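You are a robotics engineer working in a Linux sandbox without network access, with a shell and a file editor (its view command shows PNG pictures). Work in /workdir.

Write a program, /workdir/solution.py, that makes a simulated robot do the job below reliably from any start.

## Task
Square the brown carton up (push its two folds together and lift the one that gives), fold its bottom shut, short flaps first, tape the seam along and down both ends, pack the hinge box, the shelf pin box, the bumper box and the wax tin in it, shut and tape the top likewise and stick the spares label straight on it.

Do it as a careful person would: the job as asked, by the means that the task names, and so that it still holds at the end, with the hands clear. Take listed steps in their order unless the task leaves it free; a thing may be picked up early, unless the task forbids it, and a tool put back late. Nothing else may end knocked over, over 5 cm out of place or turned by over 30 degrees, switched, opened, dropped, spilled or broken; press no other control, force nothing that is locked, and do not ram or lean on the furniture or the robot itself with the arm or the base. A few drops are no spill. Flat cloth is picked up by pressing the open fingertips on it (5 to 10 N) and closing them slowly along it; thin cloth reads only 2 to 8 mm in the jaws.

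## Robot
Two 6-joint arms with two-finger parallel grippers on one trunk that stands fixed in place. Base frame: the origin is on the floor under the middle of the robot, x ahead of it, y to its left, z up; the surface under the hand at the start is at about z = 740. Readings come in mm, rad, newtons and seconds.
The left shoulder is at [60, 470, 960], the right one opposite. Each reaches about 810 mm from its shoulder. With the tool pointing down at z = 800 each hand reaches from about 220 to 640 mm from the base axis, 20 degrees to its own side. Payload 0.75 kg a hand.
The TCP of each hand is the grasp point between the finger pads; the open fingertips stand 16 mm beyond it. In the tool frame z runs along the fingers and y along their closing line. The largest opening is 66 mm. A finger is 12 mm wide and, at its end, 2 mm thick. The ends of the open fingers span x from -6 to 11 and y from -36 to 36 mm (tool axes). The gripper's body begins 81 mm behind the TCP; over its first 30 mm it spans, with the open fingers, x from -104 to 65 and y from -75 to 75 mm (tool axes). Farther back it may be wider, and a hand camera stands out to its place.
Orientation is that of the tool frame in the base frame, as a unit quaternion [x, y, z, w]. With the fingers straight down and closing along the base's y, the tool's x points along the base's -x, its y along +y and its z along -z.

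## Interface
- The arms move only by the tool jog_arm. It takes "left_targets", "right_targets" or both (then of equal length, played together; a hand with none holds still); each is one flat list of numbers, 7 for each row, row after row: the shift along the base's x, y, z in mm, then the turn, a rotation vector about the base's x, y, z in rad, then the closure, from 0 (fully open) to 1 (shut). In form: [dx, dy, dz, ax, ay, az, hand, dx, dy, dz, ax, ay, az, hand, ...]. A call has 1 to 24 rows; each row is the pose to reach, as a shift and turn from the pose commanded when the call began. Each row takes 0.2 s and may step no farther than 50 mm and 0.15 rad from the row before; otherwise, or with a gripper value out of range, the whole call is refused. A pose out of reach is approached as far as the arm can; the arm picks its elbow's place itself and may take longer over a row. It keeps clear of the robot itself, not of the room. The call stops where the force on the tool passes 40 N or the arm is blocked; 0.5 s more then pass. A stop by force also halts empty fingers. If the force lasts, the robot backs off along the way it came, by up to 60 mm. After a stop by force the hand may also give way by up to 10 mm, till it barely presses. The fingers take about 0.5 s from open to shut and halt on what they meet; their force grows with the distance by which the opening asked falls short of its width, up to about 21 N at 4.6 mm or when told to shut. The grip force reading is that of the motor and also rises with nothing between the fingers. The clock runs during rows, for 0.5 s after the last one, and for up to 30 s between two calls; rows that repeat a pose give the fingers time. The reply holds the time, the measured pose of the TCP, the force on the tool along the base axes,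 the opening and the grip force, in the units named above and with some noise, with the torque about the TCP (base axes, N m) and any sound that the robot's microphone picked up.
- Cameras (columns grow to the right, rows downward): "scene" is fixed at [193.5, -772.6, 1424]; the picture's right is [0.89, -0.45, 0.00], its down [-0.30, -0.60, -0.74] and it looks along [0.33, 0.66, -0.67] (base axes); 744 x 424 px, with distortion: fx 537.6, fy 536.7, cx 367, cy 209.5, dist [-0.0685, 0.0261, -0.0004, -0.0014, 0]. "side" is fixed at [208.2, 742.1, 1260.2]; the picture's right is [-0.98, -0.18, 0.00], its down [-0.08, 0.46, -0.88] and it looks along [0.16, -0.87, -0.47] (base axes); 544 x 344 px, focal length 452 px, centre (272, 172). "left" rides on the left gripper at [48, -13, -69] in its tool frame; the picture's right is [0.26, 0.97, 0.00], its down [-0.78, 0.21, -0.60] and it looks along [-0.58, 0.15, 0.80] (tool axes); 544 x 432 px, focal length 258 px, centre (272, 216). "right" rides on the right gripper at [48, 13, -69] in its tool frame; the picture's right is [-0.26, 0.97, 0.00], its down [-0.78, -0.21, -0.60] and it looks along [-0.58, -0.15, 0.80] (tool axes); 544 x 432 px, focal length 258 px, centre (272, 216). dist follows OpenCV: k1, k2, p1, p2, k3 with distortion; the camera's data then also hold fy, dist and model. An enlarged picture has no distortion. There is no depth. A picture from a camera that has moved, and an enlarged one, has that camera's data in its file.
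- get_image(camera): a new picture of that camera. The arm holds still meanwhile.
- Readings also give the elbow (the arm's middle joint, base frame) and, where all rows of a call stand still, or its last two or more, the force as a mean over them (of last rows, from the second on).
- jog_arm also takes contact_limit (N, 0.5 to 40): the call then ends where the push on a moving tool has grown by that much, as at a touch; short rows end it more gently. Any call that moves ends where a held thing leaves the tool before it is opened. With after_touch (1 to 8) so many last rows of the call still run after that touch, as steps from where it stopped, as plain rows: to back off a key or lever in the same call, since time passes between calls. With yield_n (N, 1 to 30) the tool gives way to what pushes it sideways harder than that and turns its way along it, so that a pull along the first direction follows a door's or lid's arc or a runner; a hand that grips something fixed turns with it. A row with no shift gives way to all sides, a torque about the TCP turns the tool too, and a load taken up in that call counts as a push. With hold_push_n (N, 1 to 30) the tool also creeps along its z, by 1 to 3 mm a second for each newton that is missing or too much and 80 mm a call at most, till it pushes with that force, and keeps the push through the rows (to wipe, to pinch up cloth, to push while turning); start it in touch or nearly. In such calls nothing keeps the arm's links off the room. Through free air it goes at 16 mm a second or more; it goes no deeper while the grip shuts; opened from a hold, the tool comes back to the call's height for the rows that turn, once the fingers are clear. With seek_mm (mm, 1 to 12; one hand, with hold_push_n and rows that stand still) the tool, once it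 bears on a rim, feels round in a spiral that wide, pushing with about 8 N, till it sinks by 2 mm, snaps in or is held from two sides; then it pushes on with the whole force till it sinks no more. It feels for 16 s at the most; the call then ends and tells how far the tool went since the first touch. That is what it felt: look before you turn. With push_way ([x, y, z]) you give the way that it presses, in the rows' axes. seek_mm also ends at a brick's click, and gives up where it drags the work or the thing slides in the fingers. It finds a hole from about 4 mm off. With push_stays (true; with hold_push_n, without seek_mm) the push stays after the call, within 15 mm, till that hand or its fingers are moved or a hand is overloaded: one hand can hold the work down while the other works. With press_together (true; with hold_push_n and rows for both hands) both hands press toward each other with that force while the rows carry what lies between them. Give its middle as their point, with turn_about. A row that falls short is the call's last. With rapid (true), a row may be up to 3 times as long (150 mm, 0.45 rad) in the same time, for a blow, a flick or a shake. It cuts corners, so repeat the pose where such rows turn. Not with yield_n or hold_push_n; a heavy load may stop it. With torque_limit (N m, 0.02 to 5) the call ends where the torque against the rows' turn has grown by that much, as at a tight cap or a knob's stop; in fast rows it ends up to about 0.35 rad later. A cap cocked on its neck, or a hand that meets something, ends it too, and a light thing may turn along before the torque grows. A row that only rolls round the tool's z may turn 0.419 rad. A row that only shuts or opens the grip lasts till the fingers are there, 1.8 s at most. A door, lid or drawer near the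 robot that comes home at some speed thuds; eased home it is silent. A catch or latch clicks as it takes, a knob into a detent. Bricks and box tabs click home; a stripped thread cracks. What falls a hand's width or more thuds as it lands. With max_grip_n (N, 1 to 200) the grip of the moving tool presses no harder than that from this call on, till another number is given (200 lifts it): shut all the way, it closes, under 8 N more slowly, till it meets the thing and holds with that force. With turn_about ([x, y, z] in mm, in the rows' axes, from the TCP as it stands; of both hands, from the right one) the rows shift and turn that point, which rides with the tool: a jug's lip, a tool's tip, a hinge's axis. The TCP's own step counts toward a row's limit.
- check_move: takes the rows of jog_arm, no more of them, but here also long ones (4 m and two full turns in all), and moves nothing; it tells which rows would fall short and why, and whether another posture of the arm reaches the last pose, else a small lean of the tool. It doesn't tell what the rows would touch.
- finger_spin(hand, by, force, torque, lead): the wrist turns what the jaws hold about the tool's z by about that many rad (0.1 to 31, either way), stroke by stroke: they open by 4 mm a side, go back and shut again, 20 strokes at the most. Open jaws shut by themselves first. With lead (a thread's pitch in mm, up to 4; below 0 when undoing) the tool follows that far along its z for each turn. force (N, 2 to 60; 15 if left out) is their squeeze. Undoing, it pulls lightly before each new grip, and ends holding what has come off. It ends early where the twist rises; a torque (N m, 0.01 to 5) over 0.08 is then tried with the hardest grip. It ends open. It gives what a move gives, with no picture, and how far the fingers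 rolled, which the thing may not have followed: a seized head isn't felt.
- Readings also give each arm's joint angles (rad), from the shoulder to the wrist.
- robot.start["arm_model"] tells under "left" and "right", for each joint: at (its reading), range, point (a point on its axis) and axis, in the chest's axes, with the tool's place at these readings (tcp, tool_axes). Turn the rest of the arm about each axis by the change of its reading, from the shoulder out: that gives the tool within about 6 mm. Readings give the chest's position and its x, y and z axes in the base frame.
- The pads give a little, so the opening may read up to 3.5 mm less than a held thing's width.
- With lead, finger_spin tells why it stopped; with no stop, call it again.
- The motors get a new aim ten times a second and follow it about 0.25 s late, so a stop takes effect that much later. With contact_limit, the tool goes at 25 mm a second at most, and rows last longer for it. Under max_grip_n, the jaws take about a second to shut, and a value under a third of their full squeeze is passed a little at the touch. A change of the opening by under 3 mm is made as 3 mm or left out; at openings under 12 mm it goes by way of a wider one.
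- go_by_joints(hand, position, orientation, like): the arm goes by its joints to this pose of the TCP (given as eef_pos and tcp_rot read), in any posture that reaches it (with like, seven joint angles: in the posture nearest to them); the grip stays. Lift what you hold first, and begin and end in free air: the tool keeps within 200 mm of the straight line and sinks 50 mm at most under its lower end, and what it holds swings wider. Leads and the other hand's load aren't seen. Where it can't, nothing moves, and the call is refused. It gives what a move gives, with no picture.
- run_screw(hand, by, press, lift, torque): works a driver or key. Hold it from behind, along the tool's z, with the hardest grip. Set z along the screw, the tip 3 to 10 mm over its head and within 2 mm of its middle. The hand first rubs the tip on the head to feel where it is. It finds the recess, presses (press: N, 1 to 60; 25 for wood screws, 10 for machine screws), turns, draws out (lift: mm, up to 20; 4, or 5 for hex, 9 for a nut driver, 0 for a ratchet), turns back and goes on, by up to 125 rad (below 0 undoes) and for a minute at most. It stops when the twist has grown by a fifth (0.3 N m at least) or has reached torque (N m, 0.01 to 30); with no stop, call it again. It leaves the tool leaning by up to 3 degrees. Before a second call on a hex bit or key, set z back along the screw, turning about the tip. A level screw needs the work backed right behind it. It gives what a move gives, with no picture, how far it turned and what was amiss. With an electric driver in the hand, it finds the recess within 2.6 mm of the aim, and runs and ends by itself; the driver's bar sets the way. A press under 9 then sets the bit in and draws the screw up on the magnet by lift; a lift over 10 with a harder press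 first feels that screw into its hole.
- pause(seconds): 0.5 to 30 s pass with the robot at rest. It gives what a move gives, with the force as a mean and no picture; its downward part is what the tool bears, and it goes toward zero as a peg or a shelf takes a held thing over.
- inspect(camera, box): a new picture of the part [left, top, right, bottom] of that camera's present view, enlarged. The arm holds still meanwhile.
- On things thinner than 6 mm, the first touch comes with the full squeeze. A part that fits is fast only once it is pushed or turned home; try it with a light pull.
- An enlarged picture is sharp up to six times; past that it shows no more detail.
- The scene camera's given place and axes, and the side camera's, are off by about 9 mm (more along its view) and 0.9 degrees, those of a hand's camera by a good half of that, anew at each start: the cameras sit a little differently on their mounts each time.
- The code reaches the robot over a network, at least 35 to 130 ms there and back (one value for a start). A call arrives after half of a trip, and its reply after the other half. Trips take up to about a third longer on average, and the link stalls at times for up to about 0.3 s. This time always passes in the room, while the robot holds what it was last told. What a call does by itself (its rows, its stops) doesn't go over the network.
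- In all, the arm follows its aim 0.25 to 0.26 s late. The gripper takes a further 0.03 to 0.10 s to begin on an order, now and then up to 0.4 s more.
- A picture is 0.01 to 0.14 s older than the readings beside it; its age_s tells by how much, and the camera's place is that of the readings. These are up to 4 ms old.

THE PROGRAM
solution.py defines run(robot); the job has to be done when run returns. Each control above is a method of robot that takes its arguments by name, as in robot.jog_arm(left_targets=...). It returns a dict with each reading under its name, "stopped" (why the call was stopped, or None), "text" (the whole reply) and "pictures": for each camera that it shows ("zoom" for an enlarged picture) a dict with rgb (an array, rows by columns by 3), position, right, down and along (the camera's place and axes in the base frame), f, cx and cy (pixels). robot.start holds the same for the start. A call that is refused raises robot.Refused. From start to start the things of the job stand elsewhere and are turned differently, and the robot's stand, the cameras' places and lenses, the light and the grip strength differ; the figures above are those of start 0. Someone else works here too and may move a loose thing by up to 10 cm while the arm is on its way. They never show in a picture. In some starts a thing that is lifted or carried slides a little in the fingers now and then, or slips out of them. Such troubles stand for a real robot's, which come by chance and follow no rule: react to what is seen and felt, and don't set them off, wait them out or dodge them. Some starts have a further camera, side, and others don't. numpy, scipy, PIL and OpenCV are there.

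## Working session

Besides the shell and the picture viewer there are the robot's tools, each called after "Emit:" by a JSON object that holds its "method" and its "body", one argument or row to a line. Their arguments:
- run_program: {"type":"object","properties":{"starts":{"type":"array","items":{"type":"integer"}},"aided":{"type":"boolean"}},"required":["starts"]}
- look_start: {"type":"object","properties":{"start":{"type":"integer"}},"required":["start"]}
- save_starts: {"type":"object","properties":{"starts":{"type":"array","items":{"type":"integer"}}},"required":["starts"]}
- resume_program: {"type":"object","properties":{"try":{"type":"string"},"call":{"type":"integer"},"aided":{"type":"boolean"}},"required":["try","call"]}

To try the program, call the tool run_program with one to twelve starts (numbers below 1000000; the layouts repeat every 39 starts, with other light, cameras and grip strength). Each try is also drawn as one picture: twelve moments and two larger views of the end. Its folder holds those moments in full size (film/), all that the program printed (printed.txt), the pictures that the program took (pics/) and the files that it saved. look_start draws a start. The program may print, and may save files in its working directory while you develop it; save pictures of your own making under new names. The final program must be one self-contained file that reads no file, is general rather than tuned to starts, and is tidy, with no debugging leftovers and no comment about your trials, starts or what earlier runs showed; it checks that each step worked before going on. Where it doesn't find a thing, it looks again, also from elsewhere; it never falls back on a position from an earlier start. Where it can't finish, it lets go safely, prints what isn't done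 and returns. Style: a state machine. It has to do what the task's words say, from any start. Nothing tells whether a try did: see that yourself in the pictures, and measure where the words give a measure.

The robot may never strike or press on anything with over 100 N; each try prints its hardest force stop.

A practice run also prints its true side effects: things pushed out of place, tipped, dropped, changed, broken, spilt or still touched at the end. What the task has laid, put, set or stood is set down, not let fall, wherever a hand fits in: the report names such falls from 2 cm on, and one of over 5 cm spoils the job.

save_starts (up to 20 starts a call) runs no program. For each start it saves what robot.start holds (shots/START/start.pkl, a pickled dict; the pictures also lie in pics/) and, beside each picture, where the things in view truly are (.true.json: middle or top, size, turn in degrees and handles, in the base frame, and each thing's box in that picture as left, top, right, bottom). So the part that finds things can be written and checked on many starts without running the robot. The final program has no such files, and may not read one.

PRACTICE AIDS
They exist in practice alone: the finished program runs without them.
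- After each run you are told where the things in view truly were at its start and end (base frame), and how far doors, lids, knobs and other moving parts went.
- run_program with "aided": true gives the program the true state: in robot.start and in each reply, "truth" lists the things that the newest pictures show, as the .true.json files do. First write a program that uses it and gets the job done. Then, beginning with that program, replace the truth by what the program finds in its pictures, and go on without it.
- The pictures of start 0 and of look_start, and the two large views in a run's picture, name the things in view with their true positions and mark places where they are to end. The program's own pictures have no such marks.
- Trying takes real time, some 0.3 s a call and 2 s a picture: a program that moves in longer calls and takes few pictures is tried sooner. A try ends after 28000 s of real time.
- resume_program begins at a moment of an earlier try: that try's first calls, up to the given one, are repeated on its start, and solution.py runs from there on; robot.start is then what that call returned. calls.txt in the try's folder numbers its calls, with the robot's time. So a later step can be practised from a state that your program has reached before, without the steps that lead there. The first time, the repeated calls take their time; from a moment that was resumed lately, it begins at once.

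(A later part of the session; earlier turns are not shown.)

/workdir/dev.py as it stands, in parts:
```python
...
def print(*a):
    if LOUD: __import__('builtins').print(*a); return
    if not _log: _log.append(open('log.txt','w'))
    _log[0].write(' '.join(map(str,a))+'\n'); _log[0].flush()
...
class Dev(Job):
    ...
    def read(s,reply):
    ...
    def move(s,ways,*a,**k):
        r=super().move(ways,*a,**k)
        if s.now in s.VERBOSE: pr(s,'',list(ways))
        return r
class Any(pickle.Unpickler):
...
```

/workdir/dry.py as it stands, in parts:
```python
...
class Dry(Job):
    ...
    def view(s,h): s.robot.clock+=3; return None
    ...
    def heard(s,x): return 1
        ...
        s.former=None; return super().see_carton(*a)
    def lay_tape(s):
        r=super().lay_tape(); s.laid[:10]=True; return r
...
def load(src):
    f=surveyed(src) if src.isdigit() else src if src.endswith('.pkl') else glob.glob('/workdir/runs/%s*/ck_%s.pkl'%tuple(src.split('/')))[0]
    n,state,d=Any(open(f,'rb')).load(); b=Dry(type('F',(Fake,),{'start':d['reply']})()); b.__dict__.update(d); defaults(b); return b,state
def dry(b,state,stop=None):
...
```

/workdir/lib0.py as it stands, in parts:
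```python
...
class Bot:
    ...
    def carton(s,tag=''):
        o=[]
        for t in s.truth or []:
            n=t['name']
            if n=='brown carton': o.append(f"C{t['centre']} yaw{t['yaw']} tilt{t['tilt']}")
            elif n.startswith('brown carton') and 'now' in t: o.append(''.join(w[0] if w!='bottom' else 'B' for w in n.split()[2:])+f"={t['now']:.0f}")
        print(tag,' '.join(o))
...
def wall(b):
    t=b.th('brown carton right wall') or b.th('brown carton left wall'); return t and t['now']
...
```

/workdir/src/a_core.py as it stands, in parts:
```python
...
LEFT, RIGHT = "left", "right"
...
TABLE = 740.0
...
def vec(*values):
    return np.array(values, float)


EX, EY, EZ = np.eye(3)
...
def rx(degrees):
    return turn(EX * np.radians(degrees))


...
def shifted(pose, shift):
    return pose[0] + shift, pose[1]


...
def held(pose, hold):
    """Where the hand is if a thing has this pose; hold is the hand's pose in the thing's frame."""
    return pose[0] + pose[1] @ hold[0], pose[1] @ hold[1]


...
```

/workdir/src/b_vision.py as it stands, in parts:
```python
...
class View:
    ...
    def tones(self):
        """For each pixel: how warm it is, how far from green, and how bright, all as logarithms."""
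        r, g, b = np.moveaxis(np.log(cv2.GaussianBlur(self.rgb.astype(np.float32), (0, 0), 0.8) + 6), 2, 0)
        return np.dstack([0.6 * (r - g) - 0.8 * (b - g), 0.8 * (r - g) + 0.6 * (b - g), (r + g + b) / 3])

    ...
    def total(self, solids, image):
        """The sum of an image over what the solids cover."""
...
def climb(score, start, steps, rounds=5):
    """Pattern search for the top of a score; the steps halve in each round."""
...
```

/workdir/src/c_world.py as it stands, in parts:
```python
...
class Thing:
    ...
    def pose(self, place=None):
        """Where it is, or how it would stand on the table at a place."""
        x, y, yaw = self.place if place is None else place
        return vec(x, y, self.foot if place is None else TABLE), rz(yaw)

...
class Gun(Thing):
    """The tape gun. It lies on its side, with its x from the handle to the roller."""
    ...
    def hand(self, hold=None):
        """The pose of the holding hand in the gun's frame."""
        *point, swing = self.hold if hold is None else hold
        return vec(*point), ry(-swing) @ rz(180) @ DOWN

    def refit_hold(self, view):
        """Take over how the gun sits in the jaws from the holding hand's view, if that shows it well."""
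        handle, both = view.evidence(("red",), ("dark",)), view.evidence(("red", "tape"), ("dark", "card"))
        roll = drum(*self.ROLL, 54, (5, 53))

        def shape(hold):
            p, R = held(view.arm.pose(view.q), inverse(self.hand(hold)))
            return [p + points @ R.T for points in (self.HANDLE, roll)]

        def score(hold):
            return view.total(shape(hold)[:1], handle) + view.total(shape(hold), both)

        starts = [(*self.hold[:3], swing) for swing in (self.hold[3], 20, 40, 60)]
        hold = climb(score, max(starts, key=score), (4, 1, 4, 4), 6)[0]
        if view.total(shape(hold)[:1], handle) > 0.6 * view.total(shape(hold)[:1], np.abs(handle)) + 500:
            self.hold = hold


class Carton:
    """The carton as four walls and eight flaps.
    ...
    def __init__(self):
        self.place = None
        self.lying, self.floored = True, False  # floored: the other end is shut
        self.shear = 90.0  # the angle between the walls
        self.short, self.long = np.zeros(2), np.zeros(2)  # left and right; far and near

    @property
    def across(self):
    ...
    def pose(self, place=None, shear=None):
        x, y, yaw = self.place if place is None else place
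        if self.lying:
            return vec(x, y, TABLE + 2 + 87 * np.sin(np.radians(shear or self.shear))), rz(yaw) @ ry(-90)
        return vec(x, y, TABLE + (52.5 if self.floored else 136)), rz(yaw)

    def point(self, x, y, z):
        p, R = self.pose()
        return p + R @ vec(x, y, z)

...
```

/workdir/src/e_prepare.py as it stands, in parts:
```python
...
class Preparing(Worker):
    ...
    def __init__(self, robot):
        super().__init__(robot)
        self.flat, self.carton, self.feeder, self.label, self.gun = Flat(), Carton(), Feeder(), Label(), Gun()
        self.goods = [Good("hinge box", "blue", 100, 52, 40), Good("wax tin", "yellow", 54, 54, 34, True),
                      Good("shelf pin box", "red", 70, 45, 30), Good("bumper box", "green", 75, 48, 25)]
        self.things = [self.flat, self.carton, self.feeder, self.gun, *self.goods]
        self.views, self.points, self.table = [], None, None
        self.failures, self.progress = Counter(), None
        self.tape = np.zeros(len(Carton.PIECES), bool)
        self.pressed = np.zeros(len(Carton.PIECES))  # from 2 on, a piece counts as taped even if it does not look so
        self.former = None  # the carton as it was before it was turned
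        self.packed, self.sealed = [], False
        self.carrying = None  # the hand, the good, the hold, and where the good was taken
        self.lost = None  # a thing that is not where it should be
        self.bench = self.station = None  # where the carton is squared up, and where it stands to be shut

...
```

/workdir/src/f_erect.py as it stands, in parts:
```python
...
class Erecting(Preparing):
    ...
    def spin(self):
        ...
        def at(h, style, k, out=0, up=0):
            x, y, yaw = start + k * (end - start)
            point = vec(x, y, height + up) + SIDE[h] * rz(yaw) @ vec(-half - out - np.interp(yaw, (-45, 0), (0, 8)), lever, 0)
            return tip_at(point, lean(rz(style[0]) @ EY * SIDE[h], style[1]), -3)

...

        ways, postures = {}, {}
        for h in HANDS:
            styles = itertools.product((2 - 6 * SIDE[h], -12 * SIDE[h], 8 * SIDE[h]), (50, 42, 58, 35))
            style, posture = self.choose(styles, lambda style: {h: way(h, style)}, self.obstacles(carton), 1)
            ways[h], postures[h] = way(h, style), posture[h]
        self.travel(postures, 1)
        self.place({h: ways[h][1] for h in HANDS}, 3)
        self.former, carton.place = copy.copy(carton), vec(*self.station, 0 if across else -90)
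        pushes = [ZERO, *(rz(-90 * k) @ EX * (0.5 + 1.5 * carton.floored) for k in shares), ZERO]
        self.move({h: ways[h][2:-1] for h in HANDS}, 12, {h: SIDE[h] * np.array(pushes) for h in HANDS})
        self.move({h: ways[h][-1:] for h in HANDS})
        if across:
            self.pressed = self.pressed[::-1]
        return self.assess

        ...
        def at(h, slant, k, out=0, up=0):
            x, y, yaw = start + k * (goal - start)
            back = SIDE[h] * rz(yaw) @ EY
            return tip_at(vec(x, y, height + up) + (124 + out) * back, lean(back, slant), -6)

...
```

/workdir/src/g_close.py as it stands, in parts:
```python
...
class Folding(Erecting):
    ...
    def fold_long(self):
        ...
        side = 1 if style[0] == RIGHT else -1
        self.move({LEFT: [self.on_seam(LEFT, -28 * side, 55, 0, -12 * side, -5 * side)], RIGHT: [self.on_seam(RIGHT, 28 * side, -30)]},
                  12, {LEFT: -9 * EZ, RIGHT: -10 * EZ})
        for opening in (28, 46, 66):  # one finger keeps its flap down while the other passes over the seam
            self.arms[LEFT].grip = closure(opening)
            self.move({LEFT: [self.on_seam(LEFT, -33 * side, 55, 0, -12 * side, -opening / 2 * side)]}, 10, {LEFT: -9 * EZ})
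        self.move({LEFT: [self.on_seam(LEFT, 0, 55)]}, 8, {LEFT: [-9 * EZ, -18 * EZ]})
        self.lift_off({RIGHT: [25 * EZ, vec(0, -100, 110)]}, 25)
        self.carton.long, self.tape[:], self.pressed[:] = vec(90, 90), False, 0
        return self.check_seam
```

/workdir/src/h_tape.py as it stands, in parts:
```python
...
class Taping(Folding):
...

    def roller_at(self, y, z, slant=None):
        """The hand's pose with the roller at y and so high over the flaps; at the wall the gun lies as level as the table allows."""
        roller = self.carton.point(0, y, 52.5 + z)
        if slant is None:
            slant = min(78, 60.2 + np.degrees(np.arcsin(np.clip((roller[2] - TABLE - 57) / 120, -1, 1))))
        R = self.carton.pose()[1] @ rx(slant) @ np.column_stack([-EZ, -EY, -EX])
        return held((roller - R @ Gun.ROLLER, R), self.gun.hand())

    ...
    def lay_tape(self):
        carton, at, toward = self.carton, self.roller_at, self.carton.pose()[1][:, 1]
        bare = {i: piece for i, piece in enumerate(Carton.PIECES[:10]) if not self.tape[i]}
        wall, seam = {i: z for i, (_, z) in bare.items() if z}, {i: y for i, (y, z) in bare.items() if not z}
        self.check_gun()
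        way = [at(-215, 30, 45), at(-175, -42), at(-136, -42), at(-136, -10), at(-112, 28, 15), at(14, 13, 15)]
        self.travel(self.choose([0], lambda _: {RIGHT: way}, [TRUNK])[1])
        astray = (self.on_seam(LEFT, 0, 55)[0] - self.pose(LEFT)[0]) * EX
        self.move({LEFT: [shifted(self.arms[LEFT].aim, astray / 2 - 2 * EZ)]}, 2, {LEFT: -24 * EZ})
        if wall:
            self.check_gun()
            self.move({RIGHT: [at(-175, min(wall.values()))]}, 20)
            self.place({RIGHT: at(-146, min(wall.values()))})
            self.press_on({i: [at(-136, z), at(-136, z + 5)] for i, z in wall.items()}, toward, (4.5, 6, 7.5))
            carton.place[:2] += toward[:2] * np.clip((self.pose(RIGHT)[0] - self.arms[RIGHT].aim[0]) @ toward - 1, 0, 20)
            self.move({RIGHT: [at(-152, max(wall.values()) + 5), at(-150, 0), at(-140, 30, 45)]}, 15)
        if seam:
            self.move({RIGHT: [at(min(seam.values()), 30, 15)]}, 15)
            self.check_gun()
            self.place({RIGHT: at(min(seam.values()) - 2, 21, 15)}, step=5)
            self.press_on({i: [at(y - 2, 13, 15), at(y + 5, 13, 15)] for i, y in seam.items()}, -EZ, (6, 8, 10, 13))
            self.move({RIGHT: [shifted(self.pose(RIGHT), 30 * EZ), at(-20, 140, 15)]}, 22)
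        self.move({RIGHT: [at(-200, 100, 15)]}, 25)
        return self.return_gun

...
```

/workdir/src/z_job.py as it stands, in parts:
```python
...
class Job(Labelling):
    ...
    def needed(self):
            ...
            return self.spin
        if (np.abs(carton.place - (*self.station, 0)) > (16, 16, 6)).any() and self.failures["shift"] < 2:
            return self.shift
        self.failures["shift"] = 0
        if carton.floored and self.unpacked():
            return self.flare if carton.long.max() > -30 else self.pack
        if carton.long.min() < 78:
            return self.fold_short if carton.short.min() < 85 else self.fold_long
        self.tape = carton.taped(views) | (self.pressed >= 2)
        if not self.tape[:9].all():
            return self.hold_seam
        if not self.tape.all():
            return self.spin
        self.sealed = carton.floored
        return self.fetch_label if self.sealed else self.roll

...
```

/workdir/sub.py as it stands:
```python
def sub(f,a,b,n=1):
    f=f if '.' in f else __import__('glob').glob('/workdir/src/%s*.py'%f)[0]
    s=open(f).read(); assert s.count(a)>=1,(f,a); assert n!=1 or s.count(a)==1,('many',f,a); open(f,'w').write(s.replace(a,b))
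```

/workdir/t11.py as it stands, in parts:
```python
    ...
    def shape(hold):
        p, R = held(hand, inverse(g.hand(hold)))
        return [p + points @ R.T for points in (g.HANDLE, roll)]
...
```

```bash
cd /workdir && python3 - <<'EOF'
exec(open('sub.py').read())
sub('c_','''            return view.total(shape(hold)[:1], handle) + view.total(shape(hold), both)

        starts = [(*self.hold[:3], swing) for swing in (self.hold[3], 20, 40, 60)]
        hold = climb(score, max(starts, key=score), (4, 1, 4, 4), 6)[0]''','''            return view.total(shape(hold)[:1], handle) + view.total(shape(hold), both) - 100 * abs(hold[3] - self.HOLD[3])

        starts = [vec(*self.hold[:3], swing) for swing in (self.HOLD[3], self.hold[3], 20, 40, 60)]
        hold = climb(score, max(starts, key=score), (4, 1, 4, 4))[0]''')
sub('c_','''        """Take over how the gun sits in the jaws from the holding hand's view, if that shows it well."""''','''        """Take over how the gun sits in the jaws from the holding hand's view, if that shows it well.

        The swing shows only faintly, so it is drawn toward the one that the gun was given."""''')
sub('c_','''        self.short, self.long = np.zeros(2), np.zeros(2)  # left and right; far and near
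''','''        self.short, self.long = np.zeros(2), np.zeros(2)  # left and right; far and near
        self.credit = np.zeros(len(self.PIECES))  # from 1 on, a piece counts as taped even if it does not look so
''')
sub('e_','''        self.pressed = np.zeros(len(Carton.PIECES))  # from 2 on, a piece counts as taped even if it does not look so
''','')
sub('f_','''        self.former, carton.place = copy.copy(carton), vec(*self.station, 0 if across else -90)
''','''        self.former, carton.place = copy.copy(carton), vec(*self.station, 0 if across else -90)
        carton.credit = carton.credit[::-1] if across else carton.credit + self.tape
''')
sub('f_','''        if across:
            self.pressed = self.pressed[::-1]
''','')
sub('g_','self.carton.long, self.tape[:], self.pressed[:] = vec(90, 90), False, 0','self.carton.long, self.carton.credit[:], self.tape[:] = vec(90, 90), 0, False')
sub('z_','(self.pressed >= 2)','(carton.credit >= 1)')
s=open('src/h_tape.py').read()
a=s.index('    def roller_at('); b=s.index('    def lay_tape(')
s=s[:a]+'''    def roller_at(self, y, z, slant=None, swing=0):
        """The hand's pose with the roller at y and so high over the flaps; at the wall the gun lies as level as the table allows."""
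        roller = self.carton.point(0, y, 52.5 + z)
        if slant is None:
            slant = min(78, 60.2 + np.degrees(np.arcsin(np.clip((roller[2] - TABLE - 57) / 120, -1, 1))))
        R = self.carton.pose()[1] @ rx(slant) @ np.column_stack([-EZ, -EY, -EX])
        return held((roller - R @ Gun.ROLLER, R), self.gun.hand(self.gun.hold + vec(0, 0, 0, swing)))

    def press_on(self, pieces, spot_of, way, forces):
        """Press the roller on one piece after another until tape is heard to come off; returns how often it was.

        The tries vary in force, in place and in the gun's angle, and the one that worked last comes first.
        Between them the roller is eased, as rolling under load drags the carton along."""
        tries, rips = list(zip(forces, itertools.cycle((0, 6)), (0, 0, 0, -3, 3, 0, -5, 5))), 0
        for piece in pieces:
            for force, shift, swing in tries:
                spot = spot_of(*Carton.PIECES[piece], shift, swing)
                self.move({RIGHT: [shifted(spot, -3 * way), spot, spot]}, 4, {RIGHT: np.outer((0, 0, 0.6, 1), force * way)})
                if self.heard("rip"):
                    tries.sort(key=lambda other: other != (force, shift, swing))
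                    rips += 1
                    break
        return rips

'''+s[b:]
open('src/h_tape.py','w').write(s)
sub('h_','''            self.press_on({i: [at(-136, z), at(-136, z + 5)] for i, z in wall.items()}, toward, (4.5, 6, 7.5))
''','''            rips = self.press_on(wall, lambda _, z, shift, swing: at(-136, z - 2 + shift, None, swing), toward,
                                 (4.5, 4.5, 6, 6, 6, 7.5, 7.5, 7.5))
            carton.credit[list(wall)] += 0.35 + 0.7 * rips / len(wall)  # on a wall in the shade, the sound tells more than the look
''')
sub('h_','''            self.press_on({i: [at(y - 2, 13, 15), at(y + 5, 13, 15)] for i, y in seam.items()}, -EZ, (6, 8, 10, 13))
''','''            self.press_on(seam, lambda y, _, shift, swing: at(y - 2 + shift, 13, 15, swing), -EZ, (6, 7, 9, 9, 9, 13, 11, 11))
            carton.credit[list(seam)] += 0.35
''')
EOF
cat t1.py; grep -n "pressed" src/*.py dev.py dry.py
```

```text
import sys; args=sys.argv[1:]; sys.argv=['x']; exec(open('/workdir/dry.py').read())
rows=[]
for f in args:
    views,(c,former),table,truth=Any(open(glob.glob('runs/%s*/see_%s.pkl'%tuple(f.split('/')))[0],'rb')).load()
    m=c.refit(views,table); print(f,c.place.round(),c.shear,c.long,m,truth)
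    row=[]
    for v in views:
        im=v.rgb.copy()
        for o in v.outlines([b.points() for b in c.boxes()]): cv2.polylines(im,[o],True,(0,255,255),1,shift=4)
        e=v.evidence(*c.COLOURS)*v.paint([table.top]); row+=[im,np.dstack([(e*127+128).astype(np.uint8)]*3)]
    rows.append(np.hstack(row+row*(len(row)==2)))
im=np.vstack(rows); cv2.imwrite('v/a.png',cv2.resize(im,None,fx=.75,fy=.75,interpolation=cv2.INTER_AREA)[...,::-1])
```

```bash
cd /workdir && python3 t1.py 117_start60/644 117_start60/657
```

```text
117_start60/644 [ 351. -153.    2.] 90.0 [-59. -59.] 0.8137602425521873 c[350, -150, 792] y3.5 btf=-48 fBf=90 ftf=-50 lBf=90 lw=91 rBf=90
117_start60/657 [ 256. -155.    1.] 90.0 [-75. -75.] 0.665629123765784 c[350, -150, 792] y3.5 btf=-48 fBf=90 ftf=-50 lBf=90 ltf=93 lw=91 rBf=90 rtf=93
```

View /workdir/v/a.png

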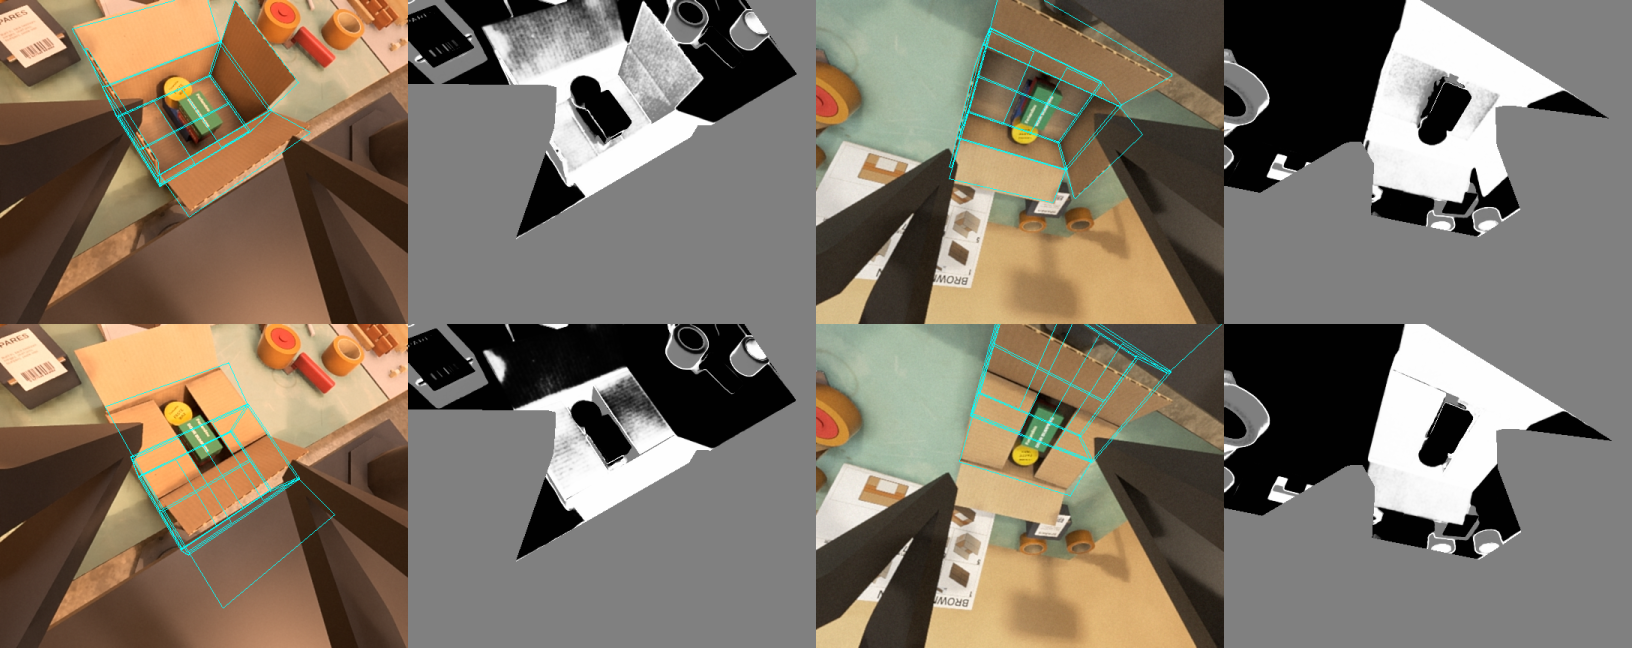

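```bash
cd /workdir && cat > t7.py <<'EOF'
import sys; A=sys.argv[1:]; sys.argv=['x']; exec(open('/workdir/dry.py').read())
np.set_printoptions(precision=2)
for n in (644,657):
    views,(c,former),table,truth=Any(open('runs/117_start60/see_%d.pkl'%n,'rb')).load()
    v=views[0]; t=v.tones()-v.arm.table_tone; print(v.arm.table_tone,views[1].arm.table_tone)
    for x,y in ((170,50),(220,40),(260,30),(200,90),(280,110),(170,160),(290,220),(350,120),(420,150),(60,160),(100,100)):
        print((x,y),cv2.blur(v.rgb,(5,5))[y,x],cv2.blur(t,(5,5))[y,x])
EOF
python3 t7.py
```

```text
[ 0.32 -0.08  5.07] [ 0.09 -0.18  4.96]
(170, 50) [254 186 121] [0.19 0.08 0.15]
(220, 40) [255 187 122] [0.19 0.08 0.15]
(260, 30) [255 187 123] [0.18 0.09 0.15]
(200, 90) [249 173 110] [0.24 0.11 0.08]
(280, 110) [157 102  64] [ 0.28  0.15 -0.4 ]
(170, 160) [70 49 35] [ 0.11  0.18 -1.06]
(290, 220) [199 127  77] [ 0.32  0.15 -0.2 ]
(350, 120) [135  75  35] [ 0.57  0.11 -0.72]
(420, 150) [170 159 124] [-0.09 -0.   -0.02]
(60, 160) [108  74  52] [ 0.16  0.17 -0.68]
(100, 100) [156 144 108] [-0.05 -0.02 -0.13]
[ 0.32 -0.08  5.07] [ 0.09 -0.18  4.96]
(170, 50) [254 196 128] [0.16 0.04 0.18]
(220, 40) [255 197 130] [0.15 0.04 0.19]
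(260, 30) [255 199 133] [0.14 0.04 0.2 ]
(200, 90) [254 186 119] [0.21 0.07 0.14]
(280, 110) [255 190 118] [0.22 0.04 0.15]
(170, 160) [74 51 37] [ 0.12  0.18 -1.02]
(290, 220) [217 138  83] [ 0.33  0.15 -0.12]
(350, 120) [237 209 167] [-0.07  0.05  0.26]
(420, 150) [183 170 133] [-0.09  0.    0.04]
(60, 160) [115  79  56] [ 0.15  0.18 -0.62]
(100, 100) [182 165 122] [-0.03 -0.01  0.  ]
```

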